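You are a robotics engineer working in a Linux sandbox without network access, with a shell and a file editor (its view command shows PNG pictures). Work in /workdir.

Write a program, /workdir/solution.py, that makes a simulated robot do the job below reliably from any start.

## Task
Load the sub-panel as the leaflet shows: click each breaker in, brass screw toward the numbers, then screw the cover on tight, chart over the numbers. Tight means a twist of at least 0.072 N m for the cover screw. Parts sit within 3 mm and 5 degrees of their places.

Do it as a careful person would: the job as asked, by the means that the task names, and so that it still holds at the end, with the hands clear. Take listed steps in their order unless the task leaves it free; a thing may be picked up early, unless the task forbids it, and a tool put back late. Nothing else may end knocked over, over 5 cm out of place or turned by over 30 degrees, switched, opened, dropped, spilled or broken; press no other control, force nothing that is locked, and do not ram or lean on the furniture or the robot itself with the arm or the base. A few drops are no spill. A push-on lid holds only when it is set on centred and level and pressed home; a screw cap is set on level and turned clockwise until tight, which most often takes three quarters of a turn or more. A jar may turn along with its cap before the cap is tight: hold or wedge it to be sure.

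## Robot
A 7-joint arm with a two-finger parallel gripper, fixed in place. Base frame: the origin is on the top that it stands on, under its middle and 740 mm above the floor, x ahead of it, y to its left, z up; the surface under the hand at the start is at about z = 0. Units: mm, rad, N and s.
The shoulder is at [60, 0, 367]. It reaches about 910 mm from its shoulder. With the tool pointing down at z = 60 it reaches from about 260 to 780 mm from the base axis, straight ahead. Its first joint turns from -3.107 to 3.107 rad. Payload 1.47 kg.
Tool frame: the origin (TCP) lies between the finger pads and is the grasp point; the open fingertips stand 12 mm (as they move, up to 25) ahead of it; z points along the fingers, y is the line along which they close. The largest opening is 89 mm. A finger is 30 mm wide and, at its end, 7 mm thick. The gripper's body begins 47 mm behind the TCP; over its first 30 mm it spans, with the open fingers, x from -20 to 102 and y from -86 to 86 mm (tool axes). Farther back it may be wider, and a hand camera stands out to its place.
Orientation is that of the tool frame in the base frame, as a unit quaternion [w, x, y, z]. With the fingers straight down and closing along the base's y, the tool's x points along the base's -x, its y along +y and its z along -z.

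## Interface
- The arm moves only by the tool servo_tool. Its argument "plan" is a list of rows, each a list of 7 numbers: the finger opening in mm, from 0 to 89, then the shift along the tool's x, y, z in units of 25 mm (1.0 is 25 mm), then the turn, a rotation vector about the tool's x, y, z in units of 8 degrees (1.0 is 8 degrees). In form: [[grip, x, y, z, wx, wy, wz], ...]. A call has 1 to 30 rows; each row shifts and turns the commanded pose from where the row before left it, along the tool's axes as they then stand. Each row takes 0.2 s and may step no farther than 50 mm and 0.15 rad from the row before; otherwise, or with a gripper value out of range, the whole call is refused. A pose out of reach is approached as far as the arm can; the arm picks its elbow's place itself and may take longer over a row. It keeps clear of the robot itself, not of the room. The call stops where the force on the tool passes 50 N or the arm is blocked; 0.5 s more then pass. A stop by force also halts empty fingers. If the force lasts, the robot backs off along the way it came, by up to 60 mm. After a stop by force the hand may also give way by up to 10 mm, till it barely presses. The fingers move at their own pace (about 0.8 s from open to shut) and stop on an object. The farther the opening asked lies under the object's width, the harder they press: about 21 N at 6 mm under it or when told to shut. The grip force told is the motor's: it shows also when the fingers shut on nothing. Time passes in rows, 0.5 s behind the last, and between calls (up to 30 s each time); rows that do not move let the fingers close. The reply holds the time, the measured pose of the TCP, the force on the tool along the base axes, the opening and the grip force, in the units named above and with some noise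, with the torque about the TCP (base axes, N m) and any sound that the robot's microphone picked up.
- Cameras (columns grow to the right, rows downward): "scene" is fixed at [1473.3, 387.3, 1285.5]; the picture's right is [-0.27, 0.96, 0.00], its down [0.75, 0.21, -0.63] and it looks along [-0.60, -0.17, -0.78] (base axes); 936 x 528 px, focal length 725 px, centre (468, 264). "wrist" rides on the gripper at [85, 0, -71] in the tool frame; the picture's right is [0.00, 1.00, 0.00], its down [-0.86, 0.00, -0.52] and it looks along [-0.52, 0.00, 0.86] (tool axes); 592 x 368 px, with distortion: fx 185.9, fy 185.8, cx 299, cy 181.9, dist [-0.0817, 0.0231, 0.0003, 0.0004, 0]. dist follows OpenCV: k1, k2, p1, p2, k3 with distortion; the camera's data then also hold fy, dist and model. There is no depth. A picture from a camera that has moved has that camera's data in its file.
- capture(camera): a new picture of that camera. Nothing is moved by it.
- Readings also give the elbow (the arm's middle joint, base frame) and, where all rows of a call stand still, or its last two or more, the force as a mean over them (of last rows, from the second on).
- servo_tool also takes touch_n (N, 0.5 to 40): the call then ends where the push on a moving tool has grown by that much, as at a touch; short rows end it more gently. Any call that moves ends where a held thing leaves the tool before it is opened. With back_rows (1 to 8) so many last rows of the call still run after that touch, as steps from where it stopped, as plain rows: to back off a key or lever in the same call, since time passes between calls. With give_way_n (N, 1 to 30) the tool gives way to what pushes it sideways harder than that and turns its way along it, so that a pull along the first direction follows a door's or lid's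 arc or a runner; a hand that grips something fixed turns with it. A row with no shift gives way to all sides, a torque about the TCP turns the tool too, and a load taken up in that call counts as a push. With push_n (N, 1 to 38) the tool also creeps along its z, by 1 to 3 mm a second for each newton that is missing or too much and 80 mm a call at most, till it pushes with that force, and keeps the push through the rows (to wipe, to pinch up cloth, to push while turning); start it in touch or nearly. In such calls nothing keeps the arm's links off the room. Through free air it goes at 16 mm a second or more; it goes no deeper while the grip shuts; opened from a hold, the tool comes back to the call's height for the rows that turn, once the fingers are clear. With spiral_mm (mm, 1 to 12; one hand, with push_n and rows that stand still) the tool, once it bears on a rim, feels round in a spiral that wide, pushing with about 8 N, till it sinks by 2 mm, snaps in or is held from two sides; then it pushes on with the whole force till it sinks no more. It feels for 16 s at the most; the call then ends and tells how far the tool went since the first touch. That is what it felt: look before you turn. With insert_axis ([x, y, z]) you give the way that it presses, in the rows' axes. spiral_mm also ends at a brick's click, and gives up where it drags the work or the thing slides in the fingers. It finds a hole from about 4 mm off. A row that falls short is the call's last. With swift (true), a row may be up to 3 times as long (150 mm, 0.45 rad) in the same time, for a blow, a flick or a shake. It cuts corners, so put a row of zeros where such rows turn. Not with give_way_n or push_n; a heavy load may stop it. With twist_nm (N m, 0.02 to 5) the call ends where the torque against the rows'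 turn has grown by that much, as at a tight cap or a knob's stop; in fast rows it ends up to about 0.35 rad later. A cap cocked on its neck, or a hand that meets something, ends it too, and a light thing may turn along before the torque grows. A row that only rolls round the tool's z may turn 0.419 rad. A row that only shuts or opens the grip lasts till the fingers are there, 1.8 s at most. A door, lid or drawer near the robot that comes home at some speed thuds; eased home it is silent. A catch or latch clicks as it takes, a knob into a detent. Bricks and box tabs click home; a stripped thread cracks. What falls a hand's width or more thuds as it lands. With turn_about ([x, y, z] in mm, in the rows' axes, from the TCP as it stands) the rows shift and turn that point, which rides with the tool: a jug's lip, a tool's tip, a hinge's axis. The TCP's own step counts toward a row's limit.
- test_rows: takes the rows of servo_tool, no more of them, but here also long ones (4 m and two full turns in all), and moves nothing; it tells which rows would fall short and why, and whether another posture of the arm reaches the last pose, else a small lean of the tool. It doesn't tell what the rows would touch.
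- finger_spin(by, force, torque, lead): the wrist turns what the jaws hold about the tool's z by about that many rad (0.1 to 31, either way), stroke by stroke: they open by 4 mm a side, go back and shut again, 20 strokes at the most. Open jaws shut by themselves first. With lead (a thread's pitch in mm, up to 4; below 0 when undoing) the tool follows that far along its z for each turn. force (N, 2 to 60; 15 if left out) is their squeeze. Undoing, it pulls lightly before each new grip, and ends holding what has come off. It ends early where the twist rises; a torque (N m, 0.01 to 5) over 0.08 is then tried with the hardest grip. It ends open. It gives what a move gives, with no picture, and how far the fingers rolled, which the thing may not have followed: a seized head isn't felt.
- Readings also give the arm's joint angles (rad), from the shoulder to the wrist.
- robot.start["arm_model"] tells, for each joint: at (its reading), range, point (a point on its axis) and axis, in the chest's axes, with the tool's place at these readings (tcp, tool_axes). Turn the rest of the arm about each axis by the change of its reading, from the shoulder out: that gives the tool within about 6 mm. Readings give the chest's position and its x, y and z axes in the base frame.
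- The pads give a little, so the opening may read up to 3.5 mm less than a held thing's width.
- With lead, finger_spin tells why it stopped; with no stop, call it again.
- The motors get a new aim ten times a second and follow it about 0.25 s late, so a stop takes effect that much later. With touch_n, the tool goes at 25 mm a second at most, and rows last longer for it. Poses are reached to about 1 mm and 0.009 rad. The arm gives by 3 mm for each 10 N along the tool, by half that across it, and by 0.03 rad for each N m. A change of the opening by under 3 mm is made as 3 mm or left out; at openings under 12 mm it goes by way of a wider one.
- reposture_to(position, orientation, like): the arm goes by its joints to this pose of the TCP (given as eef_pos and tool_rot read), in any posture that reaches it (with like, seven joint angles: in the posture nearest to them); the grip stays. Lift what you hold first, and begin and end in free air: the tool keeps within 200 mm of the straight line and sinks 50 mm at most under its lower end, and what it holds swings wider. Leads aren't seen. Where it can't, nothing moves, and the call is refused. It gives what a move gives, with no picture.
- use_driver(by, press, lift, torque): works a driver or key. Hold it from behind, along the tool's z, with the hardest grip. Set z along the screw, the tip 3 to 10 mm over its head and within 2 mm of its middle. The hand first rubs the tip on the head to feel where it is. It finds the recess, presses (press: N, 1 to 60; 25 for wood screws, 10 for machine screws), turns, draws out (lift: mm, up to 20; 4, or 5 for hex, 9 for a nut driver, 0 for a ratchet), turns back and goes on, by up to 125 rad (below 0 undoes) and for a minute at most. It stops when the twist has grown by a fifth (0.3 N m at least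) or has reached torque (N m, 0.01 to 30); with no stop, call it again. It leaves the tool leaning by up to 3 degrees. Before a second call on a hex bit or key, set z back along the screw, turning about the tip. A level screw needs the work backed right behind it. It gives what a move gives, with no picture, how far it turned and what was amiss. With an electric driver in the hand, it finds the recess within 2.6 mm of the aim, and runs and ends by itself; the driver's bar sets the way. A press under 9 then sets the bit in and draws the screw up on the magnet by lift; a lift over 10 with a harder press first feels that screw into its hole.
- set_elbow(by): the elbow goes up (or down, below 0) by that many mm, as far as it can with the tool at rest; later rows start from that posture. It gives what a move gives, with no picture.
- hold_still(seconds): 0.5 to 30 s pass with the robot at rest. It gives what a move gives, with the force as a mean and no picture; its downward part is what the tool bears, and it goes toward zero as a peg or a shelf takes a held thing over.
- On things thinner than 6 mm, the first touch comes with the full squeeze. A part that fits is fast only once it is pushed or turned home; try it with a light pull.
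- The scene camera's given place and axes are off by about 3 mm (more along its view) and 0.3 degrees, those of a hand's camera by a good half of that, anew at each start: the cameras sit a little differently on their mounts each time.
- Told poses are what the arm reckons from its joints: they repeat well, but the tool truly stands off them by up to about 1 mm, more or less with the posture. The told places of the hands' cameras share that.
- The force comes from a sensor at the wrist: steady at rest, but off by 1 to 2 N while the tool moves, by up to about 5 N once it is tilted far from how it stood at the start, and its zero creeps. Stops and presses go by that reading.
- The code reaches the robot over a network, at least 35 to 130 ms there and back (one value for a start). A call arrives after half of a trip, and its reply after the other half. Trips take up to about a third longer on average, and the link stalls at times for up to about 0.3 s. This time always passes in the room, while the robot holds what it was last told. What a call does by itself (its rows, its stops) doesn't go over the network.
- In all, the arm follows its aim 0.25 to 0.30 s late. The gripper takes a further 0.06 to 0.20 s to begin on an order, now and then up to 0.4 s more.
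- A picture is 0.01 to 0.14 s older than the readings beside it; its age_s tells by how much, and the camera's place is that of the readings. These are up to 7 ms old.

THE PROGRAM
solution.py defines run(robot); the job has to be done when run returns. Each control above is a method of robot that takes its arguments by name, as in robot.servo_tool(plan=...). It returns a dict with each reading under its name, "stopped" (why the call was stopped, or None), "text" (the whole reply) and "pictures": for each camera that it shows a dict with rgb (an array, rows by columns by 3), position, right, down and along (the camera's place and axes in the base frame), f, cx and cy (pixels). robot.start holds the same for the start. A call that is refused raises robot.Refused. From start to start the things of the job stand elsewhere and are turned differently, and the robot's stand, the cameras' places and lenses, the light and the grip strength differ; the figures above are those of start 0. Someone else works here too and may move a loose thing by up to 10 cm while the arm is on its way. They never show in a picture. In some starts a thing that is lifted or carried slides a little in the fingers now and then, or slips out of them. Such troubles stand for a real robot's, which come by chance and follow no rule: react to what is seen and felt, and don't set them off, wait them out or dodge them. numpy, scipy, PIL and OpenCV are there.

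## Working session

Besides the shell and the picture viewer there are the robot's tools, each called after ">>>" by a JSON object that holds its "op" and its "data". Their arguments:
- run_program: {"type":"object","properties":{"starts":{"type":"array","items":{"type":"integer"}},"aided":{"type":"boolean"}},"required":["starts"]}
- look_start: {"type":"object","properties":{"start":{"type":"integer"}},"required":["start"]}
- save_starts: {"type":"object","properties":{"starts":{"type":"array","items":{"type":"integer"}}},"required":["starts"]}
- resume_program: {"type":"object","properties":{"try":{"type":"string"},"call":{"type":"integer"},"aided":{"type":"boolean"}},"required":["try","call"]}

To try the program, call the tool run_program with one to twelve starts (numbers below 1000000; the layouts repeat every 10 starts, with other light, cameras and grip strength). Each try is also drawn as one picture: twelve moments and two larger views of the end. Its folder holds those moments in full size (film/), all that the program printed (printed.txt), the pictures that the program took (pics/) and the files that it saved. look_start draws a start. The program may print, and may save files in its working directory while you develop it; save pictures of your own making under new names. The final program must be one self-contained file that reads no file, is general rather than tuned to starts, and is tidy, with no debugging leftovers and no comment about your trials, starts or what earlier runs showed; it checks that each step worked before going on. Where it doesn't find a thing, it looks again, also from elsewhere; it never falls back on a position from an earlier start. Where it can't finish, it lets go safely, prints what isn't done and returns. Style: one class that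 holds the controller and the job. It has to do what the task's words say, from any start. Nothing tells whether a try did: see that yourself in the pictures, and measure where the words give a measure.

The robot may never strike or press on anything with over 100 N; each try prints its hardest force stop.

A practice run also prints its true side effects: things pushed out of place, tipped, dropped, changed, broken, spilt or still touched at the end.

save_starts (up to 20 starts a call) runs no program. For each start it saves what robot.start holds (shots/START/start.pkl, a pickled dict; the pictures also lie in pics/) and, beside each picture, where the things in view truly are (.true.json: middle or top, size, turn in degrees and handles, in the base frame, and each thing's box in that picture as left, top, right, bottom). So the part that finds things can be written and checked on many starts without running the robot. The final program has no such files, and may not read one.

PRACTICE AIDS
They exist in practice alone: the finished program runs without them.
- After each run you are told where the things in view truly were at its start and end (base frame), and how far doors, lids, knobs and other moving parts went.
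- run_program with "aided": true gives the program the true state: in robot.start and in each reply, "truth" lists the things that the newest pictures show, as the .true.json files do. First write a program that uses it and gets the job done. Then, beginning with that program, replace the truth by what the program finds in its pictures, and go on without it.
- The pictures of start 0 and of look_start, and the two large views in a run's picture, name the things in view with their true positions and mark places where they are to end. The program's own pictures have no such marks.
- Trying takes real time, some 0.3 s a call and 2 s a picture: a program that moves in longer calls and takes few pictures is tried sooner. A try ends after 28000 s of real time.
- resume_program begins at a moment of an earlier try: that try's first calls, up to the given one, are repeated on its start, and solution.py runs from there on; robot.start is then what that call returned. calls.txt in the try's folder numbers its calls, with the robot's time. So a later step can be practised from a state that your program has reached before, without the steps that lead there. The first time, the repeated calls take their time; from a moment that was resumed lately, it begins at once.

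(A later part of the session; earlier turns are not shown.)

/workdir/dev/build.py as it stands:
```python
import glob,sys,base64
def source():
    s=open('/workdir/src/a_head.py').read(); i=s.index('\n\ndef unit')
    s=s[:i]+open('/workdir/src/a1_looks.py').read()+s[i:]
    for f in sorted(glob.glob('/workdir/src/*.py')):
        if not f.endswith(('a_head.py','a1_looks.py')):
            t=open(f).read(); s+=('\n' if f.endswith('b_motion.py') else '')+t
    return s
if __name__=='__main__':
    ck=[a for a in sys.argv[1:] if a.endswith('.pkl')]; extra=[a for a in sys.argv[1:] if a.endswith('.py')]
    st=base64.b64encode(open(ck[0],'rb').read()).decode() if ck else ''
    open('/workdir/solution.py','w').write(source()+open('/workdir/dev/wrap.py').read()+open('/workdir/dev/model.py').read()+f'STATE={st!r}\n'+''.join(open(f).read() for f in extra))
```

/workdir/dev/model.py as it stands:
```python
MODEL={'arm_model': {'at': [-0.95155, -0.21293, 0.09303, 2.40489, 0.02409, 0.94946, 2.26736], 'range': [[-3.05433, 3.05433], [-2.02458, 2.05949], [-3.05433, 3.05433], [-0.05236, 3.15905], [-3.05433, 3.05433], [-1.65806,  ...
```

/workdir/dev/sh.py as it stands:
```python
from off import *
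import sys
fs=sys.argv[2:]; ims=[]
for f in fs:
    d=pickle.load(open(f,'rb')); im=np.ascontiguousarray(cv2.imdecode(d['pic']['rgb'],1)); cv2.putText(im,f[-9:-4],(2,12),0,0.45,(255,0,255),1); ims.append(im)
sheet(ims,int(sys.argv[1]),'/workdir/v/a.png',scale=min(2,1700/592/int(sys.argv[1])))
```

```bash
cd /workdir; cat src/c_sight.py src/d_find.py
```

```text
    # ------------------------------------------------------------------------------------- sight

    def snap(self):
        """Takes a picture with the hand's camera."""
        self.rest()
        return self.develop(self.robot.capture(camera="wrist")["pictures"]["wrist"])

    def develop(self, picture):
        """A view: the picture balanced on the white gripper, its camera, and where the hand is not."""
        rgb = np.float32(picture["rgb"])
        white = np.median(rgb[-18:, 240:360].reshape(-1, 3), axis=0)
        if white.max() < 240 or not self.whites:
            self.whites.append(white / white.mean())
        rgb /= np.float32(np.median(self.whites, axis=0))
        camera = shift(picture["position"])
        camera[:3, :3] = Rotation.from_matrix(
            np.transpose([picture["right"], picture["down"], picture["along"]])).as_matrix()
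        view = SimpleNamespace(
            camera=camera, tool=self.pose.copy(), free=np.ones(rgb.shape[:2], np.float32),
            focal=np.array([picture["f"], picture.get("fy", picture["f"])]),
            centre=np.array([picture["cx"], picture["cy"]]), lens=picture.get("dist", [0] * 5))
        view.free[:2] = view.free[305:] = view.free[:, :2] = view.free[:, -2:] = 0
        finger = finger_balls(self.opening)
        for side, balls in product((1, -1), (finger[:12], finger[12:16], finger[14:])):
            reach = np.array(list(product((-1, 1), repeat=3))) * (balls[:, None, 3:] + 1.5)
            self.blot(view, carry(view.tool, (balls[:, None, :3] + reach).reshape(-1, 3) * [1, side, 1]))
        view.rgb = rgb / np.float32(white.mean())
        view.hues = hues(view.rgb)
        return view

    def blot(self, view, points, mask=None):
        """Clears the mask of a view within the hull of the points."""
        pixels = self.project(view, points)
        hull = cv2.convexHull(np.int32(pixels[np.abs(pixels).max(axis=1) < 9000]))
        if hull is not None:
            cv2.fillConvexPoly(view.free if mask is None else mask, hull, 0)

    def project(self, view, points, mount=None):
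        """Where points show in a view; those behind the camera land far outside."""
        camera = view.camera @ (self.mount if mount is None else mount)
        local = (points - camera[:3, 3]) @ camera[:3, :3]
        plane = local[..., :2] / np.maximum(local[..., 2:], 1e-3)
        square = np.minimum((plane ** 2).sum(axis=-1, keepdims=True), 9)
        k1, k2, p1, p2, k3 = view.lens
        bent = (plane * (1 + square * (k1 + square * (k2 + square * k3))
                         + 2 * (plane @ [p2, p1])[..., None]) + square * [p2, p1])
        return np.clip(bent * view.focal + view.centre, -1e4, 1e4)

    def eye(self, view):
        return (view.camera @ self.mount)[:3, 3]

    def edges(self, view, pose, parts, screens, reach):
        """Outline points of the parts, where their edges truly show, the normals and the weights."""
        eye = self.eye(view)
        spacing = max(np.linalg.norm(eye - pose[:3, 3]) / 60, 2.5)
        local, inward, along, tints = outline(parts, carry(inverse(pose), eye), spacing)
        points = carry(pose, local)
        pixels = self.project(view, points)
        seen = sample(view.free, pixels) > 0.99
        for screen in screens:
            seen[seen] = ~hidden(eye, points[seen], *screen)
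        if seen.sum() < 3:
            return np.zeros((0, 3)), np.zeros((0, 2)), np.zeros((0, 2)), np.zeros(0)
        local, pixels, tints = local[seen], pixels[seen], tints[seen]
        tangents = unit(self.project(view, carry(pose, local + along[seen])) - pixels)
        normals = tangents[:, ::-1] * [1, -1]
        inside = self.project(view, carry(pose, local + inward[seen])) - pixels
        normals *= np.where((normals * inside).sum(axis=1, keepdims=True) > 0, -1, 1)
        steps = np.arange(-reach - 2, reach + 2.1, 0.5)
        lines = pixels[:, None] + steps[:, None] * normals[:, None]
        colours = sum(sample(view.rgb, lines + side * tangents[:, None]) for side in (-1, 0, 1)) / 3
        fall = -gaussian_filter1d(np.einsum("ijk,ik->ij", colours, tints), 1.4, order=1)
        liking = fall * sample(view.free, lines) * np.exp(-(steps / (1.3 * reach)) ** 2)
        peaks = (fall[:, 1:-1] >= fall[:, :-2]) & (fall[:, 1:-1] >= fall[:, 2:])
        best = (liking[:, 1:-1] * peaks).argmax(axis=1) + 1
        before, at, after = (fall[np.arange(len(best)), best + k] for k in (-1, 0, 1))
        fine = np.clip((before - after) / np.minimum(before - 2 * at + after, -1e-9) / 2, -1, 1)
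        found = pixels + (steps[best] + 0.5 * fine)[:, None] * normals
        return local, found, normals, ramp(at / colours.mean(axis=(1, 2)), 0.01, 0.05)

    def fit(self, views, thing, parts, play, frame=None, reach=8, calibrate=False):
        """Fits a thing's pose to its edges in the views; gives the share of its outline that agrees.

        play tells how far it may be off along and about the axes of the frame. With calibrate,
        the camera's place on the hand is fitted too.
        """
        frame = shift(thing.pose[:3, 3]) if frame is None else frame
        start, mount = thing.pose, self.mount
        spread = np.array([*play, *(MOUNT_PLAY if calibrate else [0] * 6)], float)
        loose = np.eye(12)[spread > 0] * spread
        values = np.zeros(len(loose))
        others = self.obstacles(without=[thing])

        def misses(guess, marks):
            change = guess @ loose
            pose, seat = nudge(frame, change[:6]) @ start, mount @ nudge(np.eye(4), change[6:])
            return np.concatenate([((self.project(view, carry(pose, local), seat) - found) * normals).sum(1)
                                   for view, (local, found, normals, _) in zip(views, marks)]), pose, seat

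        for width in (reach, reach, 0.6 * reach, 0.4 * reach, 2.5, 2, 2):
            screens = others + [(thing.pose, thing.boxes)]
            marks = [self.edges(view, thing.pose, parts, screens, max(width, 2)) for view in views]
            clarity = np.concatenate([mark[3] for mark in marks])
            miss = misses(values, marks)[0]
            if clarity.sum() < 8:
                return 0.0
            slopes = np.column_stack([(misses(values + 1e-3 * step, marks)[0] - miss) / 1e-3
                                      for step in np.eye(len(values))])
            for scale in (width / 2, width / 3, width / 4):
                weights = clarity / (1 + (miss / scale) ** 2) ** 2
                step = -np.linalg.solve(slopes.T * weights @ slopes + np.eye(len(values)),
                                        slopes.T * weights @ miss + values)
                values, miss = values + step, miss + slopes @ step
            _, thing.pose, self.mount = misses(values, marks)
        return float(np.mean(clarity * (np.abs(miss) < 1)))

    def layer(self, views, masks, names, points):
        """Hues at the points as the views show them together, and how well each point is seen."""
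        sums, total = np.zeros((*points.shape[:2], len(names)), np.float32), 1e-6
        for view, mask in zip(views, masks):
            pixels, rays = self.project(view, points), self.eye(view) - points
            squares = (rays ** 2).sum(axis=2)
            weight = sample(mask, pixels) * np.float32(rays[..., 2] ** 2 * 1e5 / squares ** 2)
            for i, name in enumerate(names):
                sums[..., i] += weight * sample(view.hues[name], pixels)
            total = total + weight
        return sums / total[..., None], ramp(total, 0, 0.05)

    def match(self, views, pattern, centre, radius, cell, count=1, apart=40, masks=None):
        """The best places for a pattern within a square, each as (score from 0 to 1, pose).

        A pattern is a list of (hue, weight, height, rectangles); a weight below 0 forbids the hue.
        """
        span = max(np.hypot(*np.abs(np.reshape(shapes, (-1, 2, 2))).max(axis=(0, 2)))
                   for *_, shapes in pattern)
        size, edge = int((radius + span) / cell) + 1, int(span / cell) + 1
        line = np.arange(-size, size + 1) * cell
        ground = np.dstack([*np.meshgrid(line + centre[0], line + centre[1]), np.zeros((len(line),) * 2)])
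        masks = [view.free for view in views] if masks is None else masks
        maps = {}
        for height in {row[2] for row in pattern}:
            names = list({row[0] for row in pattern if row[2] == height})
            shown, known = self.layer(views, masks, names, ground + Z * height)
            maps.update({(name, height): (shown[..., i] - 0.5) * known for i, name in enumerate(names)})
        across = np.arange(-edge, edge + 1) * cell
        headings = np.linspace(0, 2 * np.pi, int(3.5 * span / cell), endpoint=False)
        best, choice = np.full((2 * (size - edge) + 1,) * 2, -1.0), 0
        total = sum(abs(row[1]) for row in pattern)
        for heading in headings:
            x = np.cos(heading) * across + np.sin(heading) * across[:, None]
            y = np.cos(heading) * across[:, None] - np.sin(heading) * across
            kernels = dict.fromkeys(maps, 0)
            for name, weight, height, shapes in pattern:
                area = sum(ramp(np.minimum(np.minimum(x - x0, x1 - x), np.minimum(y - y0, y1 - y)),
                                -cell / 2, cell / 2) for x0, x1, y0, y1 in shapes)
                kernels[name, height] = kernels[name, height] + area * (weight / total / area.sum())
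            score = 0.5 + sum(cv2.matchTemplate(np.float32(maps[key]), np.float32(kernel), cv2.TM_CCORR)
                              for key, kernel in kernels.items())
            choice, best = np.where(score > best, heading, choice), np.maximum(best, score)
        ground, found = ground[edge:-edge, edge:-edge], []
        for _ in range(count):
            peak = np.unravel_index(best.argmax(), best.shape)
            found.append((float(best[peak]), flat(ground[peak], choice[peak])))
            best[np.linalg.norm(ground - ground[peak], axis=2) < apart] = 0
        return found

    # ------------------------------------------------------------------------- finding the things

    def open_masks(self, views, without=()):
        """For each view, where it shows neither the hand nor one of the known things."""
        masks = [view.free.copy() for view in views]
        for view, mask in zip(views, masks):
            for pose, boxes in self.obstacles(without):
                ends = carry(pose, corners(boxes))
                self.blot(view, np.linspace(ends[:, None], ends, 5).reshape(-1, 3), mask)
        return masks

    def shown(self, views, hue, points, without=()):
        """The mean of a hue where the views show the points; with no hue, the share that they show."""
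        values = []
        for view in views:
            pixels = self.project(view, points)
            seen = sample(view.free, pixels) > 0.99
            for screen in self.obstacles(without):
                seen &= ~hidden(self.eye(view), points, *screen)
            values += (sample(view.hues[hue], pixels)[seen] if hue else seen).tolist()
        return sum(values) / max(len(values), 1)

    def fit_breaker(self, views, breaker, play=ON_TABLE, frame=None, reach=6):
        """Fits a breaker and tells which end has the brass screw; gives how well it agrees."""
        parts = [("black", BREAKER[0]), (breaker.colour, BREAKER[1])]
        agreement = self.fit(views, breaker, parts, play, frame, reach)
        ends = [breaker.pose, breaker.pose @ turn(Z * np.pi)]
        signs = []
        for end in ends:
            toggle = carry(end, list(product((-2, 2), (5, 7, 9), (72.5,))))
            brass = carry(end, list(product((-2, 0, 2), (-31, -29, -27), (47.5,))))
            signs.append(self.shown(views, "black", toggle, [breaker]) - self.shown(views, "black", brass, [breaker]))
        breaker.pose, breaker.sure = ends[int(np.argmax(signs))], abs(signs[0] - signs[1])
        head = carry(breaker.pose, list(product((-11, 0, 11), (-18, -9, 0, 9, 18), (50, 55, 60))))
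        return agreement * ramp(self.shown(views, breaker.colour, head, [breaker]), 0.2, 0.5)

    def find_breakers(self, views):
        """Finds the loose breakers; tells whether all that are still needed are there."""
        self.breakers, guesses, wanted = [], [], ORDER[self.filled:]
        masks = self.open_masks(views)
        for colour, rest in product(sorted(set(wanted)), RESTS):
            pattern = [(colour if hue == "head" else hue, *row) for hue, *row in BREAKER_PATTERNS[rest]]
            for score, pose in self.match(views, pattern, (400, 0), 480, 3, 8, 16, masks):
                guess = SimpleNamespace(pose=pose @ RESTS[rest], boxes=BREAKER, colour=colour, rest=rest)
                if score > 0.64:
                    guesses.append((score + self.fit_breaker(views, guess, reach=4), guess))
        for merit, guess in sorted(guesses, key=lambda pair: -pair[0]):
            core = carry(guess.pose, list(product((0,), (-15, 0, 15), (10, 30, 55))))
            known = [other.colour for other in self.breakers].count(guess.colour)
            if merit > 1.3 and self.distance(core).min() > 3 and known < wanted.count(guess.colour):
                self.breakers.append(guess)
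        return len(self.breakers) == len(wanted)

    def likeness(self, views, gains, pose):
        """The sum of the gains over the body, the head and the edges of a breaker in that pose."""
        points, total = carry(pose, BREAKER_CORNERS), 0.0
        for view, gain in zip(views, gains):
            eye, canvas = self.eye(view), np.zeros(view.free.shape, np.uint8)
            pixels = np.int32(8 * self.project(view, points)).reshape(3, 8, 2)
            farthest = np.linalg.norm(points - eye, axis=1).reshape(3, 8).argmax(axis=1)
            for part in (0, 1, 2)[::1 if (eye - pose[:3, 3]) @ pose[:3, 2] > 46 else -1]:
                cv2.fillConvexPoly(canvas, cv2.convexHull(pixels[part]), 1 + part % 2, shift=3)
                cv2.polylines(canvas, pixels[part, NEAR_EDGES[farthest[part]]], False, 3, shift=3)
            x, y, width, height = cv2.boundingRect(canvas)
            total += np.choose(canvas[y:y + height, x:x + width], gain[:, y:y + height, x:x + width]).sum()
        return total

    def fit_stray(self, views, colour, head):
        """A list of the breaker in any pose, if one is found by trial round the place of its head."""
        gains = []
        for view, mask in zip(views, self.open_masks(views)):
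            level = cv2.GaussianBlur(np.log(view.rgb.mean(axis=2) + 0.035), (0, 0), 1.0)
            steep = ramp(np.hypot(*np.gradient(level)), 0.015, 0.06)
            gains.append(view.free * np.array([0 * steep, view.hues["black"] * (1 + 0.8 * mask) - 1 - 0.3 * steep,
                                               3 * view.hues[colour] - 1.2, 3 * steep - 1.5]))
        core = list(product((-8, 8), (-33, 0, 33), (5, 23, 41))) + list(product((-8, 8), (-17, 17), (58,)))

        def tried(poses):
            points = carry(np.array(poses), core)
            sunk = ((self.distance(points) < 0.5) | (points[..., 2] < 0)).sum(axis=1)
            return [(self.likeness(views, gains, pose) - 25 * len(views) * count, pose)
                    for pose, count in zip(poses, sunk)]

        def best(rivals, count):
            return sorted(rivals, key=lambda rival: -rival[0])[:count]

        spins = Rotation.random(900, random_state=self.random).as_rotvec()
        family = best(tried([shift(head) @ turn(spin) @ shift(-54 * Z) for spin in spins]), 36)
        for size in np.geomspace(1, 0.08, 40):
            changes = self.random.normal(0, size, (10, 6)) * [4, 4, 12, 0.3, 0.3, 0.3]
            changes *= self.random.random(changes.shape) < 0.5
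            family = best([best([rival] + tried([nudge(shift(carry(rival[1], 54 * Z)), change) @ rival[1]
                                                 for change in changes]), 1)[0]
                           for rival in family], max(len(family) - 1, 3))
        self.log("stray", colour, [rival[0] for rival in family])
        stray = SimpleNamespace(pose=family[0][1], boxes=BREAKER, colour=colour, rest="askew")
        return [stray] if family[0][0] > 200 * len(views) else []

    def stray_head(self, views, colour, centre, radius):
        """How plainly the views show a head that belongs to no known breaker, and where."""
        masks = self.open_masks(views, [self.panel])
        for (view, mask), slot in product(zip(views, masks), range(self.filled)):
            if ORDER[slot] == colour:
                self.blot(view, carry(self.panel.pose @ shift(SLOTS[slot], 0, FLOOR), corners(np.add(BREAKER[1], [-4, 4] * 3))), mask)
        found = [(*self.match(views, [(colour, 1, height, [(-9, 9, -9, 9)])], centre, radius, 3, masks=masks)[0], height)
                 for height in range(15, 100, 14)]
        score, pose, height = max(found, key=lambda row: row[0])
        return score, carry(pose, height * Z)

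    def find_strays(self, views):
        """Finds breakers that have fallen askew, against others or into the panel."""
        for colour in sorted(set(ORDER[self.filled:])):
            known = [other.colour for other in self.breakers].count(colour)
            for _ in range(ORDER[self.filled:].count(colour) - known):
                score, head = self.stray_head(views, colour, (400, 0), 480)
                self.log("stray head", colour, score, head)
                if score < 0.25:
                    break
                unknown = SimpleNamespace(pose=shift(head * [1, 1, 0]), boxes=[(-45, 45, -45, 45, 0, 90)], colour=None)
                self.breakers.append(unknown)
                try:
                    close = [self.look(head, 220, bearing(head - BASE) + side * DEG, [unknown], -10 * DEG)
                             for side in (-135, -45, 45, 135)]
                finally:
                    self.breakers.pop()
                self.breakers += self.fit_stray(close, colour, self.stray_head(close, colour, head, 40)[1])
        return len(self.breakers) == len(ORDER) - self.filled

    def fit_panel(self, views, play=ON_TABLE, **options):
        parts = PANEL_PARTS + [("copper", stab) for stab in STABS[self.filled:]]
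        if self.filled == len(ORDER):
            parts += list(zip(ORDER, self.panel.boxes[len(PANEL) + 1::3]))
        return self.fit(views, self.panel, parts, play, **options)

    def find_panel(self, views):
        slots = [("orange", 0.15, 17, [stab[:4]]) for stab in STABS[self.filled:]] + [
            (colour, 0.25, 80, [(x - 10, x + 10, -19, 19)]) for colour, x in zip(ORDER, SLOTS[:self.filled])]
        score, pose = self.match(views, PANEL_PATTERN + slots, (500, 0), 550, 5)[0]
        self.log("find panel", score)
        if score > 0.75:
            self.panel = SimpleNamespace(pose=pose, boxes=self.panel.boxes if self.panel else PANEL)
        return score > 0.75 and self.fit_panel(views, reach=4) > 0.4

    def find_leaflet(self, views):
        score, pose = self.match(views, LEAFLET_PATTERN, (450, 0), 550, 8)[0]
        self.leaflet = SimpleNamespace(pose=pose @ BOARD, boxes=LEAFLET)
        return self.fit(views, self.leaflet, [("white", (-210, 210, 0, 306, 0, 0))], ON_TABLE) > 0.35

    def fit_cover(self, views, play=(20, 20, 5, 0.1, 0.1, 0.2), **options):
        window = [("wood", WINDOW)] if self.cover.pose[2, 3] < 40 else []
        return self.fit(views, self.cover, COVER_PARTS + window, play, **options)

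    def find_cover(self, views):
        score, pose = self.match(views, COVER_PATTERN, (600, 50), 600, 5)[0]
        if score > 0.8:
            self.cover = SimpleNamespace(pose=shift(Z * 16) @ pose, boxes=COVER)
        return score > 0.8 and self.fit_cover(views) > 0.5

    def find_driver(self, views):
        score, pose = self.match(views, DRIVER_PATTERN, (500, 0), 500, 4)[0]
        if score > 0.75:
            self.driver = SimpleNamespace(pose=pose @ DRIVER_REST, boxes=DRIVER)
        return score > 0.75

    def look(self, target, distance, heading=None, without=(), lean=15 * DEG):
        """Takes a picture of a place from about that distance; at the usual lean, from right above."""
        options = np.array(list(product(np.arange(12) * 30 * DEG, np.array([-20, 0, 20, 40, 60]) * DEG,
                                        (1, 1.25, 1.6))))
        poses = np.array([downward(target, side, slant) @ shift(-EYE - GAZE * distance * far)
                          for side, slant, far in options])
        costs = 2 * np.abs(options[:, 1] - lean) + 2 * options[:, 2] + self.jitter(len(poses))
        if heading is not None:
            costs += 3 * (1 - np.cos(options[:, 0] - heading))
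        costs[self.hand_room(poses, self.grip, load=self.load) < 20] = np.inf
        costs[poses[:, 2, 3] < 50] = np.inf
        for screen in self.obstacles(without):
            costs += 3 * hidden(target + 5 * Z, carry(poses, EYE), *screen)
        self.travel_best(poses, costs)
        return self.snap()

    def overview(self, stations, height=340):
        """Pictures from stations round the robot, each (distance, bearing, lean)."""
        views = []
        for distance, side, lean in stations:
            poses = np.array([downward(BASE + carry(turn(Z * side * DEG), [distance, 0, height + rise]),
                                       side * DEG, lean * DEG) for rise in (0, 40, 80, 130)])
            blocked = self.hand_room(poses, self.grip, load=self.load) < 25
            try:
                self.travel_best(poses, np.where(blocked, np.inf, [0, 1, 2, 3]))
            except Unreachable:
                continue
            views.append(self.snap())
        return views

    def search(self, what, *finders):
        """Looks over the table, and again from elsewhere, till all finders have found their things."""
        views = []
        for stations in (NEAR_STATIONS + FAR_STATIONS, MORE_STATIONS):
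            views += self.overview(stations)
            if all([finder(views) for finder in finders]):
                return views
        raise Setback(f"did not find {what}")

    def survey(self):
        """Finds everything, and measures on the panel how the camera sits on the hand."""
        self.move(shift(Z * max(370 - self.pose[2, 3], 0)) @ self.aim)
        self.set_grip(89)
        views = self.search("the panel, its cover, the driver or the leaflet", self.find_panel,
                            self.find_leaflet, self.find_cover, self.find_driver)
        middle = carry(self.panel.pose, 30 * Z)
        outward = bearing(middle - BASE)
        close = [self.look(middle, distance, outward + side * DEG)
                 for side, distance in ((45, 260), (130, 190), (-130, 220), (-45, 170))]
        self.mount = np.eye(4)
        if self.fit_panel(close, reach=6, calibrate=True) < 0.5:
            raise Setback("the panel does not show as expected")
        self.find_leaflet(views)
        self.find_cover(views)
        if not self.find_breakers(views):
            self.find_breakers(views + self.overview(MORE_STATIONS))
        feet = [carry(thing.pose, corners(thing.boxes[0]))
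                for thing in (self.panel, self.leaflet, self.driver, *self.breakers)]
        self.table = cv2.convexHull(np.float32(np.vstack([*feet, [[100, -100, 0], [100, 100, 0]]])[:, :2]))

    def look_again(self):
        """After a setback, when things may lie elsewhere: finds them anew."""
        self.set_grip(89)
        views = self.overview(NEAR_STATIONS + FAR_STATIONS)
        for thing, fitter, finder in ((self.panel, self.fit_panel, self.find_panel),
                                      (self.cover, self.fit_cover, self.find_cover)):
            before = thing.pose
            agreement = fitter(views, reach=3)
            self.log("again", agreement, (inverse(before) @ thing.pose)[:3, 3])
            if agreement < 0.6 or np.linalg.norm(thing.pose[:3, 3] - before[:3, 3]) < 2:
                thing.pose = before
            if agreement < 0.6:
                finder(views)
        self.find_driver(views)
        if not (self.find_breakers(views) or self.find_strays(views)):
            views += self.overview(MORE_STATIONS)
            if not self.find_breakers(views):
                self.find_strays(views)
        self.log("breakers", len(self.breakers), "of", len(ORDER) - self.filled)
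```

```bash
cd /workdir; cat src/f_breakers.py src/a1_looks.py; cat dev/off.py dev/plan2.py dev/t23.py dev/rep.sh dev/lg.sh dev/ed.py; ls runs | tail -20
```

```text
    # ---------------------------------------------------------------------------------- breakers

    def choose_breaker(self):
        """The breaker for the next slot that is easiest to take, or else one that hems it in."""
        def effort(breaker):
            costs = self.pick_costs(breaker, GRIPS)[1]
            steep = np.array([grip.pose[2, 2] > -0.49 for grip in GRIPS])
            return min(costs[:2].min() - 3, (costs + 4 * steep).min())

        fitting = [breaker for breaker in self.breakers if breaker.colour == ORDER[self.filled]]
        if not fitting:
            raise Setback(f"no {ORDER[self.filled]} breaker is in sight")
        askew = [breaker for breaker in self.breakers if breaker.rest == "askew"]
        best = min(askew or fitting, key=effort)
        for breaker in sorted(self.breakers, key=lambda other: np.linalg.norm(
                carry(other.pose, 32 * Z) - carry(best.pose, 32 * Z)))[:4]:
            if np.isfinite(effort(breaker)):
                return breaker
        raise Setback("no way to take the breaker")

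    def inspect(self, breaker):
        """Looks closely at a breaker and its neighbours; gives the view."""
        middle = carry(breaker.pose, 32 * Z)
        view = self.look(middle, 190, without=[breaker])
        for other in self.breakers:
            place, before = carry(other.pose, 32 * Z), other.pose
            near = np.linalg.norm(place - middle) < 130
            plain = self.shown([view], None, carry(before, BREAKER_CORNERS[:16]), [other]) > 0.9
            if other.rest != "askew" and (other is breaker or near and plain):
                agreement = self.fit_breaker([view], other)
                self.log("inspect", other.colour, other.rest, agreement, other.sure,
                         carry(other.pose, 32 * Z) - place)
                if agreement < (0.55 if other is breaker else 0.25):
                    raise Setback("a breaker is not where it was")
                if other is not breaker:
                    other.pose = before
        return view

    def places(self, breaker, stance, bare):
        """Poses in which a breaker would rest in that stance on bare table, the nearest first."""
        here = carry(breaker.pose, 32 * Z) * [1, 1, 0]
        spots = here + np.array(list(product(range(-360, 361, 20), range(-360, 361, 20), [0])))
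        spots = spots[np.abs(np.linalg.norm(spots - BASE, axis=1) - 450) < 190]
        spots = spots[np.argsort(np.linalg.norm(spots - here, axis=1))]
        poses = np.array([shift(spot) for spot in spots[bare(spots)]]).reshape(-1, 1, 4, 4)
        poses = (poses @ [turn(Z * k * 30 * DEG) @ stance for k in range(12)]).reshape(-1, 4, 4)
        volume = list(product((-17, 0, 17), range(-42, 43, 7), range(-4, 78, 9)))
        return poses[bare(carry(poses, volume)).all(axis=1)][:1500] if len(poses) else poses

    def best_place(self, breaker, grip, joints, places, sequels):
        """The cost of the best place to set a breaker down at, for one of the next grips, and it."""
        load = box_balls(BREAKER, 12.5) + [0, 0, 0, 8]
        load[:, :3] = carry(inverse(grip.pose), load[:, :3])
        room = self.hand_room(places @ grip.pose, grip.opening, [breaker], load)
        costs = np.linalg.norm(places[:, :3, 3] - breaker.pose[:3, 3], axis=1) / 400 + 10 / np.maximum(room, 1e-3)
        costs += [max(120 - self.inland(place), 0) ** 2 / 2500 for place in carry(places, 32 * Z)]
        some = np.argsort(costs + self.random.random(len(places)))[:70]
        costs = costs[some] + self.grip_costs(places[some] @ grip.pose, grip.opening, [breaker], load, 5, joints)[1]
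        places, costs = places[some[np.argsort(costs)[:10]]], np.sort(costs)[:10]
        costs += np.min([self.grip_costs(places @ sequel.pose, sequel.opening, [breaker], None, 6)[1]
                         for sequel in sequels], axis=0)
        return costs.min(), places[costs.argmin()]

    def plan_setting(self, breaker, view):
        """How to take a breaker and where to set it down: upright, or else where it is freer."""
        joints, costs = self.pick_costs(breaker, GRIPS)
        bare = self.bare_table(view, breaker)
        stances = sorted(((rest, RESTS[rest] @ turn(Z * half)) for rest in ("lying", "on end") for half in (0, np.pi)),
                         key=lambda pair: -pair[1][2, :3] @ breaker.pose[2, :3])
        for rest, stance in [("upright", np.eye(4))] + stances:
            sequels = [grip for grip in GRIPS if max(grip.pose[2, 2], (stance @ grip.pose)[2, 2]) < -0.55]
            sequels = sequels[:2 if rest == "upright" else 4]
            places, plans = self.places(breaker, stance, bare), []
            for k in np.argsort(costs)[:np.isfinite(costs).sum() if len(places) else 0]:
                if len(plans) < 3 and (stance @ GRIPS[k].pose)[2, 2] < -0.49:
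                    cost, place = self.best_place(breaker, GRIPS[k], joints[k], places, sequels)
                    plans += [(costs[k] + cost, k, place)] if np.isfinite(cost) else []
            if plans:
                _, k, place = min(plans, key=lambda plan: plan[0])
                return GRIPS[k], joints[k], rest, place
        return None

    def refit_held(self, view):
        """Sees how the breaker sits in the fingers now."""
        breaker = self.held
        if not self.holding():
            raise Setback("the breaker has slipped out")
        breaker.pose = before = view.tool @ breaker.in_hand
        parts = [("black", BREAKER[0]), (breaker.colour, BREAKER[1])]
        agreement = self.fit([view], breaker, parts, (0.6, 0.3, 2.5, 0.01, 0.015, 0.005),
                             view.tool @ shift(15 * Z), reach=8)
        change = inverse(before) @ breaker.pose
        self.log("held", agreement, change[:3, 3], Rotation.from_matrix(change[:3, :3]).as_rotvec() / DEG)
        if agreement > 0.45:
            self.keep(inverse(view.tool) @ breaker.pose)
        return agreement

    def set_anew(self, breaker, view):
        """Takes a breaker and sets it down so that it is a step nearer to being seated."""
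        plan = self.plan_setting(breaker, view) or self.plan_setting(
            breaker, self.look(carry(breaker.pose, 32 * Z), 380))
        if not plan:
            raise Setback("no place to set the breaker down")
        grip, joints, rest, place = plan
        self.log("set", rest, np.arccos(-grip.pose[2, 2]) / DEG, grip.width, place[:2, 3])
        self.take(breaker, grip, joints)
        self.travel(shift(25 * Z) @ place @ inverse(breaker.in_hand))
        self.refit_held(self.snap())
        self.set_down(place)
        breaker.pose, breaker.rest = place, rest

    def clicks_in(self):
        """Pushes the held breaker home; tells whether it clicked or withstands a light pull."""
        for force in (28, 36):
            if "snap" in str(self.press(force, rows=8).get("heard")):
                return True
            self.press(2)
            if self.move(shift(5 * Z) @ self.aim, step=1, touch=5):
                return True
            self.move(shift(-10 * Z) @ self.aim, step=1.5, touch=4)
        return False

    def seat(self, breaker):
        """Clicks the held breaker into the next slot."""
        def over(height, aside=0.0):
            return self.panel.pose @ shift(SLOTS[self.filled] + aside, 0, FLOOR + height) @ inverse(breaker.in_hand)

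        self.travel(over(90, 3))
        view = self.snap()
        self.refit_held(view)
        before = self.panel.pose
        agreement = self.fit_panel([view], (3, 3, 0, 0, 0, 0.02), reach=5)
        self.log("panel", agreement, (inverse(before) @ self.panel.pose)[:2, 3])
        if agreement < 0.35:
            raise Setback("the panel is not where it was")
        self.move(over(75, 3))
        if self.move(over(24, 3), step=10, touch=5):
            raise Setback("the breaker met something over its slot")
        self.settle(over(20))
        self.move(over(-3), step=1.5, touch=4)
        self.log("touch", (inverse(over(0)) @ self.pose)[:3, 3])
        if self.pose[2, 3] - over(0)[2, 3] > 11:
            self.press(10, spiral_mm=3)
            self.log("spiral", (inverse(over(0)) @ self.pose)[:3, 3], self.reply.get("heard"))
        if not self.clicks_in():
            raise Setback("the breaker did not click in")
        self.log("push", (inverse(over(0)) @ self.pose)[:3, 3], self.reply["ft_force"], self.reply.get("heard"))
        self.press(2)
        self.breakers = [other for other in self.breakers if other is not breaker]
        self.panel.boxes = self.panel.boxes + [
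            tuple(np.add(box, np.repeat([SLOTS[self.filled], 0, FLOOR], 2))) for box in BREAKER]
        self.filled += 1
        self.release(70)

    def load_slot(self):
        """Stands a breaker of the right colour up, takes it from above and seats it."""
        for _ in range(9):
            breaker = self.choose_breaker()
            view = self.inspect(breaker)
            joints, costs = self.pick_costs(breaker, GRIPS[:2])
            slot = self.panel.pose @ shift(SLOTS[self.filled], 0, FLOOR)
            costs += [self.postures(slot @ grip.pose, near)[1][0] for grip, near in zip(GRIPS, joints)]
            if breaker.colour == ORDER[self.filled] and breaker.rest == "upright" and np.isfinite(costs.min()):
                if breaker.sure < 0.4:
                    raise Setback("the brass screw does not show")
                self.take(breaker, GRIPS[costs.argmin()], joints[costs.argmin()])
                return self.seat(breaker)
            try:
                self.set_anew(breaker, view)
            except Unreachable:
                if self.held:
                    raise
        raise Setback("the breaker would not stand where it can be taken")

# How things look. Parts are painted boxes for edge fits; patterns are for finding (see match).
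TINTS = {"black": (-0.4, -0.35, -0.25), "white": (0.33, 0.34, 0.33), "red": (1, -1, 0),
         "yellow": (0.3, 0.7, -1), "blue": (-1, 0, 1), "copper": (1, 0, -0.7),
         "grey": (-1, 0, 1.3), "wood": (1, 0, -1.3)}
MOUNT_PLAY = (2, 2, 2, 0.004, 0.004, 0.004)
ON_TABLE = (20, 20, 0, 0, 0, 0.2)
STABS = [(x - 6.25, x + 6.25, 3.75, 26.35, 15.8, 15.8) for x in SLOTS]
PANEL_PARTS = [("grey", (-165, 165, -105, 105, 0, RIM)), ("white", (-120, 120, 60.4, 68.9, 15.4, 15.4))]
PANEL_PATTERN = [
    ("plain", 1, 17, [(-150, 150, -90, -5), (-150, 150, 35, 90)]),
    ("black", 1, 17, [(-130, 130, -40, 0), (-130, 130, 30, 40)]),
    ("black", -0.5, 17, [(-120, 120, 58, 70)]),
    ("plain", 1, 66, [(-163, 163, -103, -90), (-163, 163, 90, 103), (-163, -150, -90, 90), (150, 163, -90, 90)]),
    ("wood", 1, 66, [(-165, 165, -125, -110), (-165, 165, 110, 125), (-185, -170, -105, 105)])]
COVER_PARTS = [("grey", (-168, 168, -108, 108, -2, 0)), ("white", (-127.5, 127.5, -81.2, -26.2, 0, 0))]
WINDOW = (-127.5, 127.5, -22, 22, 0, 0)
COVER_PATTERN = [
    ("grey", 2, 16, [(-160, 160, 70, 102), (-160, 160, -102, -45), (-160, 160, 28, 42)]),
    ("wood", 1.5, 16, [(-122, 122, -16, 16)]),
    ("plain", -1, 16, [(-122, 122, -37, -28)]),
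    ("wood", 1, 16, [(-165, 165, -130, -115), (-165, 165, 115, 130), (-190, -175, -105, 105),
                     (175, 190, -105, 105)])]
LEAFLET_PATTERN = [("wood", 1, 0, [(-200, 200, -120, -102)])] + [
    (hue, weight, z, [(x0, x1, 0.577 * z - 104, 0.577 * z - 88) for x0, x1 in stretches])
    for z in (15, 120, 245) for hue, weight, stretches in (
        ("grey", 0.5, [(-205, 205)]), ("white", 0.5, [(-205, -150), (150, 205)]),
        ("white", -0.5, [(-260, -218), (218, 260)]))]
DRIVER_PARTS = [("grey", (-32, 33, -15.5, 15.5, 0, 0)), ("copper", (33, 60, -13.5, 13.5, 0, 0)),
                ("grey", (60, 159, -2.5, 2.5, 0, 0))]
DRIVER_PATTERN = [("orange", 1, 18, [(-46, -36, -9, 9)]), ("orange", 1, 16, [(38, 59, -10, 10)]),
                  ("plain", 1, 18, [(-27, 30, -11, 11)]), ("wood", -0.5, 8, [(70, 150, -2, 2)]),
                  ("wood", 0.5, 8, [(70, 150, -16, -8), (70, 150, 8, 16)])]
BREAKER_PATTERNS = {
    "lying": [("head", 1.5, 25, [(16, 30, -19, 19)]), ("black", 1, 25, [(-30, 12, -35, 35)]),
              ("wood", 0.5, 20, [(-32, 14, -48, -41), (-32, 14, 41, 48), (-43, -36, -37, 37)]),
              ("wood", 0.4, 20, [(19, 32, -38, -26), (19, 32, 26, 38)])],
    "upright": [("head", 1.5, 55, [(-11, 11, -19, 19)]), ("wood", -1, 30, [(-11, 11, -36, 36)]),
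                ("black", 0.7, 40, [(-11, 11, -36, -25), (-11, 11, 25, 36)]),
                ("wood", 0.6, 55, [(-34, -20, -37, 37), (20, 34, -37, 37)])],
    "on end": [("head", 1.5, 55, [(17, 30, -11, 11)]), ("black", 1, 72, [(-30, 12, -11, 11)]),
               ("wood", 0.9, 65, [(-32, 32, -30, -17), (-32, 32, 17, 30)])]}
SPECK_PATTERN = [("speck", 2, 4, [(-7, 7, -3, 3)]), ("speck", -1.5, 4, [
    (-20, 20, -17, -10), (-20, 20, 10, 17), (-22, -15, -10, 10), (15, 22, -10, 10)])]
SCREW_PATTERN = [
    ("speck", 1, 4, [(2, 15.5, -2.2, 2.2), (-2, 2, -2.2, 2.2)]),
    ("speck", 0.6, 4, [(-1.8, 1.8, -4.5, -2.5), (-1.8, 1.8, 2.5, 4.5)]),
    ("speck", -1, 4, [(5, 16, -6, -3.2), (5, 16, 3.2, 6)]),
    ("speck", -0.6, 4, [(-6, -3.2, -4, 4), (17, 20, -3, 3), (-2, 2, -9, -6), (-2, 2, 6, 9)])]

# Where the hand goes to see the table: distance from the robot, bearing and lean in degrees.
NEAR_STATIONS = [(400, -70, 8), (450, -38, 12), (450, -5, 12), (450, 30, 12)]
FAR_STATIONS = [(600, 28, 32), (600, -10, 32)]
LOW_STATIONS = [(340, -95, 5), (380, -60, 10), (380, -25, 10), (380, 10, 10), (380, 42, 10), (530, -35, 20),
                (530, 15, 20)]
MORE_STATIONS = [(560, -30, 20), (330, -90, 0), (330, -50, 0), (330, -15, 0), (330, 20, 0),
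                 (520, 15, 15), (580, 45, 30)]
import sys,pickle,glob,time,os
sys.path.insert(0,'/workdir/dev')
from build import source
open('/tmp/sol.py','w').write(source()); sys.path.insert(0,'/tmp')
from sol import *
from sheet import sheet
np.set_printoptions(precision=2,suppress=True,linewidth=200)
def job(s):
    st=pickle.load(open(f'/workdir/shots/{s%20}/start.pkl','rb'))
    return SubPanelJob(SimpleNamespace(start=st))
def view(j,f):
    d=pickle.load(open(f,'rb')); j.pose=d['pose']; j.opening=d['opening']; j.joints=d['q']; return j.develop(d['pic'])
def views(j,s,pat): return [view(j,f) for f in sorted(glob.glob(f'/workdir/runs/018_start{s}/{pat}.pkl'))]
def truth(s,n): return [t for t in pickle.load(open(f'/workdir/runs/018_start{s}/truth.pkl','rb')) if n in t['name']]
def yaw(p): return bearing(p[:3,0])/DEG
def wrap(a): return (a+180)%360-180
def show(v,sc=1):
    im=(np.clip(v.rgb*0.8,0,1)**0.8*255).astype(np.uint8)
    return cv2.resize(im,None,fx=sc,fy=sc,interpolation=cv2.INTER_CUBIC)
def draw(j,v,th,parts,sc=2,im=None):
    im=show(v,sc) if im is None else im
    l,f,n,w=j.edges(v,th.pose,parts,j.obstacles([th])+[(th.pose,th.boxes)],2.5)
    p=j.project(v,carry(th.pose,l))
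    for a,b,c in zip(p,f,w):
        ok=np.linalg.norm(a-b)<1 and c>.5
        cv2.circle(im,tuple(np.int32((a+.5)*sc*8-4)),8,(0,255,0) if ok else (255,0,255),-1,shift=3)
    return im
def load(f):
    d=pickle.load(open(f,'rb')); j=job(0); vars(j).update(d['state']); d['pic']['rgb']=cv2.imdecode(d['pic']['rgb'],1); j.reply={'t':0}; j.truth=d['truth']
    return j,j.develop(d['pic'])
def state(f):
    j=job(0); vars(j).update(pickle.load(open(f,'rb'))[1]); j.reply={'t':0}; return j
from off import *
CK={1:'024_start41',2:'024_start42',3:'024_start43',4:'024_start44',5:'023_start35',6:'024_start46',7:'024_start47',8:'023_start38',9:'023_start39',0:'024_start40'}
def last(L): return sorted(glob.glob(f'/workdir/runs/{CK[L]}/ck_*.pkl'),key=lambda f:int(f.split('_')[-1][:-4]))[-1]
def plan(j,extra=(),title=''):
    im=np.full((520,440,3),255,np.uint8)
    P=lambda p:np.int32(np.stack([260-p[...,1]*0.37,440-p[...,0]*0.37],-1))
    for r in (714,787,831): cv2.circle(im,tuple(P(BASE).tolist()),int(r*.37),(220,220,220))
    def box(pose,b,c): cv2.polylines(im,[cv2.convexHull(P(carry(pose,corners(b))))],True,c)
    for pose,boxes in j.obstacles():
        for b in boxes[:6]: box(pose,b,(0,0,0))
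    box(j.panel.pose,(-120,120,-70,-60,0,0),(255,0,0)); box(j.cover.pose,(-120,120,-70,-60,0,0),(255,0,0))
    for pose,c in extra: box(pose,COVER[0],c); box(pose,(-120,120,-70,-60,0,0),c)
    cv2.putText(im,title,(5,20),0,.6,(0,0,255)); return im
if __name__=='__main__':
    ims=[]
    for L in range(10):
        j=state(last(L)); j.breakers=[]; ims.append(plan(j,title=str(L))[20:480,20:400]); print(L,last(L)[14:],j.cover.pose[:3,3],j.cover.pose[2,:2]/DEG,wrap(yaw(j.cover.pose)-yaw(j.panel.pose)))
    sheet(ims,5,'/workdir/v/a.png')
from plan2 import *
for L in range(10):
    j=state(last(L)); j.breakers=[]; j.tries=0; j.shunned=[]; j.filled=10
    j.panel.boxes=PANEL+[tuple(np.add(box, np.repeat([x, 0, FLOOR], 2))) for x in SLOTS for box in BREAKER]
    j.cover.boxes=COVER; j.cover.pose=j.panel.pose@shift(0,0,68)
    j.held=SimpleNamespace(in_hand=inverse(shift(0,0,-1.9)@SCREW_GRIPS[0].pose))
    for side in (1,-1):
        poses=j.upright_poses(j.hole(side),16); q,c=j.grip_costs(poses,22,[j.cover]); r=j.hand_room(shift(-9*Z)@poses,22); c[r<0.3]=np.inf
        print(L,side,np.isfinite(c).sum(),(r>.3).sum(),round(c.min(),1),poses[c.argmin()][:3,2],q[c.argmin()])
    q,c=j.pick_costs(j.driver,DRIVER_GRIPS); print('   driver',c)
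#!/bin/bash
for d in /workdir/runs/$1_start*; do echo "== $d $(grep END $d/log.txt) snaps $(grep -c 'push.*snap' $d/log.txt) highcarry $(grep -c 'carry False' $d/log.txt)"; grep "SETBACK\|stray\|spiral\|push.*None\|Error\|set lying\|breakers " $d/log.txt | cut -c1-${2:-120} | head -${3:-14}; done
#!/bin/bash
d=$(ls -d /workdir/runs/* | tail -1); grep -v "^  \|^$" $d/log.txt | sed 's/the force on the tool changed by as much as was asked[^[]*/TOUCH /' | cut -c1-${1:-150} | tail -${2:-40}
def sub(f,a,b):
    f='/workdir/src/'+f; s=open(f).read(); assert s.count(a)==1,(f,s.count(a),a); open(f,'w').write(s.replace(a,b))
def between(f,a,b,new):
    f='/workdir/src/'+f; s=open(f).read(); i=s.index(a); k=s.index(b,i+len(a)) if b else len(s); open(f,'w').write(s[:i]+new+s[k:])
020_start30
021_start32
021_start35
021_start38
021_start39
022_start38
023_start31
023_start32
023_start35
023_start38
023_start39
024_start40
024_start41
024_start42
024_start43
024_start44
024_start46
024_start47
025_start35
026_start35
```

```bash
cd /workdir/dev; ls ../runs/026_start35/ck_*; tail -3 ../runs/026_start35/calls.txt; python3 build.py ../runs/026_start35/ck_835.pkl; ls -la ../solution.py
```

```text
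../runs/026_start35/ck_729.pkl
../runs/026_start35/ck_835.pkl
833 1269.1 s reposture_to
834 1270.1 s hold_still
835 1270.2 s capture
-rw-r--r-- 1 agent agent 114030 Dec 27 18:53 ../solution.py
```

>>> {"op": "resume_program", "data": {"try": "026_start35", "call": 835, "aided": true}}

```text
start 35: the program ran to its end; ended at 1811 s after 218 calls; force stops 0; side effects: none; picture: runs/027_start35/film.png
truly, at the start (base frame, mm): grey sub-panel middle [605.0, 18.0, 33.0], turned 45.0 degrees; sub-panel cover middle [749.0, 326.0, 29.0], turned -46.0 degrees; twenty amp breaker middle [352.0, -429.0, 12.0], turned -29.0 degrees; ground fault breaker middle [348.0, -80.0, 12.0], turned 35.0 degrees; ground fault breaker middle [523.0, -220.0, 12.0], turned -58.0 degrees; fifteen amp breaker middle [365.0, 57.0, 12.0], turned -159.0 degrees; twenty amp breaker middle [473.0, -348.0, 12.0], turned -48.0 degrees; fifteen amp breaker middle [281.0, -356.0, 12.0], turned 49.0 degrees; ground fault breaker middle [564.0, 250.0, 12.0], turned 46.0 degrees; fifteen amp breaker middle [489.0, 187.0, 12.0], turned 54.0 degrees; twenty amp breaker middle [429.0, -272.0, 12.0], turned 132.0 degrees; fifteen amp breaker middle [349.0, -241.0, 12.0], turned 121.0 degrees; cover screw middle [413.0, 87.0, 4.0], turned -174.0 degrees; cross screwdriver middle [682.0, -121.0, 15.0], turned 38.0 degrees; leaflet middle [318.0, 260.0, 133.0], turned 41.0 degrees
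truly, at the end (base frame, mm): grey sub-panel middle [604.0, 18.0, 33.0], turned 45.0 degrees; sub-panel cover middle [605.0, 18.0, 79.0], turned 45.0 degrees; twenty amp breaker middle [595.0, 9.0, 53.0], turned 45.0 degrees; ground fault breaker middle [541.0, -45.0, 53.0], turned 45.0 degrees; ground fault breaker middle [631.0, 45.0, 53.0], turned 45.0 degrees; fifteen amp breaker middle [685.0, 99.0, 53.0], turned 45.0 degrees; fifteen amp breaker middle [578.0, -9.0, 53.0], turned 45.0 degrees; ground fault breaker middle [560.0, -27.0, 53.0], turned 45.0 degrees; fifteen amp breaker middle [613.0, 27.0, 53.0], turned 45.0 degrees; twenty amp breaker middle [667.0, 81.0, 53.0], turned 45.0 degrees; fifteen amp breaker middle [649.0, 63.0, 53.0], turned 45.0 degrees; cover screw middle [670.0, -47.0, 63.0], turned -36.0 degrees; cover screw middle [539.0, 83.0, 63.0], turned 88.0 degrees; cross screwdriver middle [682.0, -121.0, 15.0], turned 38.0 degrees
filled 10 calls 1053
```

```bash
cd /workdir/dev; ./lg.sh 170 60; python3 sh.py 2 $(ls ../runs/027_start35/v*.pkl | head -8); ls ../runs/027_start35/v*.pkl
```

```text
835 t1270 CHECKPOINT 835 filled 10
835 t1270 CHECKPOINT 835 filled 10
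860 t1298 specks [   0.94  416.     86.      0.9   -20.   -252.      0.89  180.   -256.      0.86   48.   -324.      0.85   -6.   -270.      0.85   10.   -288.      0.84 
863 t1303 screw 0.9 [419.5  87. ] -178.82
866 t1308 screw 0.9 [419.5  87. ] -178.82
872 t1318 felt -0.2
875 t1322 carry True 20.0 49 0.0 0.17 123.16
879 t1328 insert [-0.17 -0.97 -0.16] [ 0.64  1.24 -0.05  1.12 -0.82  1.95  2.56] 8.7
887 t1335 probe [-0.29 -0.6   0.04] 8.7
894 t1341 probe [ 0.21  1.5  -0.06] 8.7
897 t1346 probe [-0.09 -2.2  -8.26] 8.7
909 t1360 head 8.74
909 t1360 CHECKPOINT 909 filled 10
916 t1372 screw 0.75 [ -21. -243.] -35.29
920 t1378 screw 0.73 [ -30.5 -232.5] -32.94
924 t1384 screw 0.88 [ 174.5 -254.5] -9.41
927 t1392 screw 0.87 [ 174. -254.] -9.41
932 t1401 felt -0.1
935 t1405 carry True 20.0 95 0.0 0.0 122.25
940 t1414 insert [ 0.34  0.93 -0.16] [-0.52  1.11  0.    1.39  1.34  1.53 -2.51] 8.7
948 t1422 probe [ 0.32 -0.15 -2.45] 8.7
955 t1430 probe [-0.98  1.05 -8.05] 8.7
968 t1445 head 8.85
968 t1445 CHECKPOINT 968 filled 10
975 t1455 head 8.84
982 t1461 grip 8.7 [-0.4 -0.8  0.3]
984 t1524 spin 21.12 7 None [ 0.07 -1.66  2.24]
992 t1534 head 6.04
999 t1540 grip 8.7 [ 3.2 -0.6  0. ]
1001 t1623 spin 16.25 8 the twist at the wrist rose to the torque asked for [ 0.07 -1.56  0.44]
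1012 t1636 head 4.04
1012 t1636 CHECKPOINT 1012 filled 10
1019 t1646 head 8.95
1026 t1652 grip 8.7 [-1.8  1.6  0. ]
1028 t1713 spin 16.93 6 None [-1.53  0.73  3.75]
1036 t1724 head 6.75
1043 t1731 grip 8.7 [-1.   3.1  0.4]
1045 t1800 spin 19.55 7 None [-1.33  0.73  0.15]
1053 t1810 head 4.35
1053 t1810 CHECKPOINT 1053 filled 10
1053 t1810 END 227.43 8.47
../runs/027_start35/v0840.pkl
../runs/027_start35/v0843.pkl
../runs/027_start35/v0846.pkl
../runs/027_start35/v0849.pkl
../runs/027_start35/v0852.pkl
../runs/027_start35/v0856.pkl
../runs/027_start35/v0860.pkl
../runs/027_start35/v0863.pkl
../runs/027_start35/v0866.pkl
../runs/027_start35/v0881.pkl
../runs/027_start35/v0899.pkl
../runs/027_start35/v0916.pkl
../runs/027_start35/v0920.pkl
../runs/027_start35/v0924.pkl
../runs/027_start35/v0927.pkl
../runs/027_start35/v0942.pkl
../runs/027_start35/v0957.pkl
```

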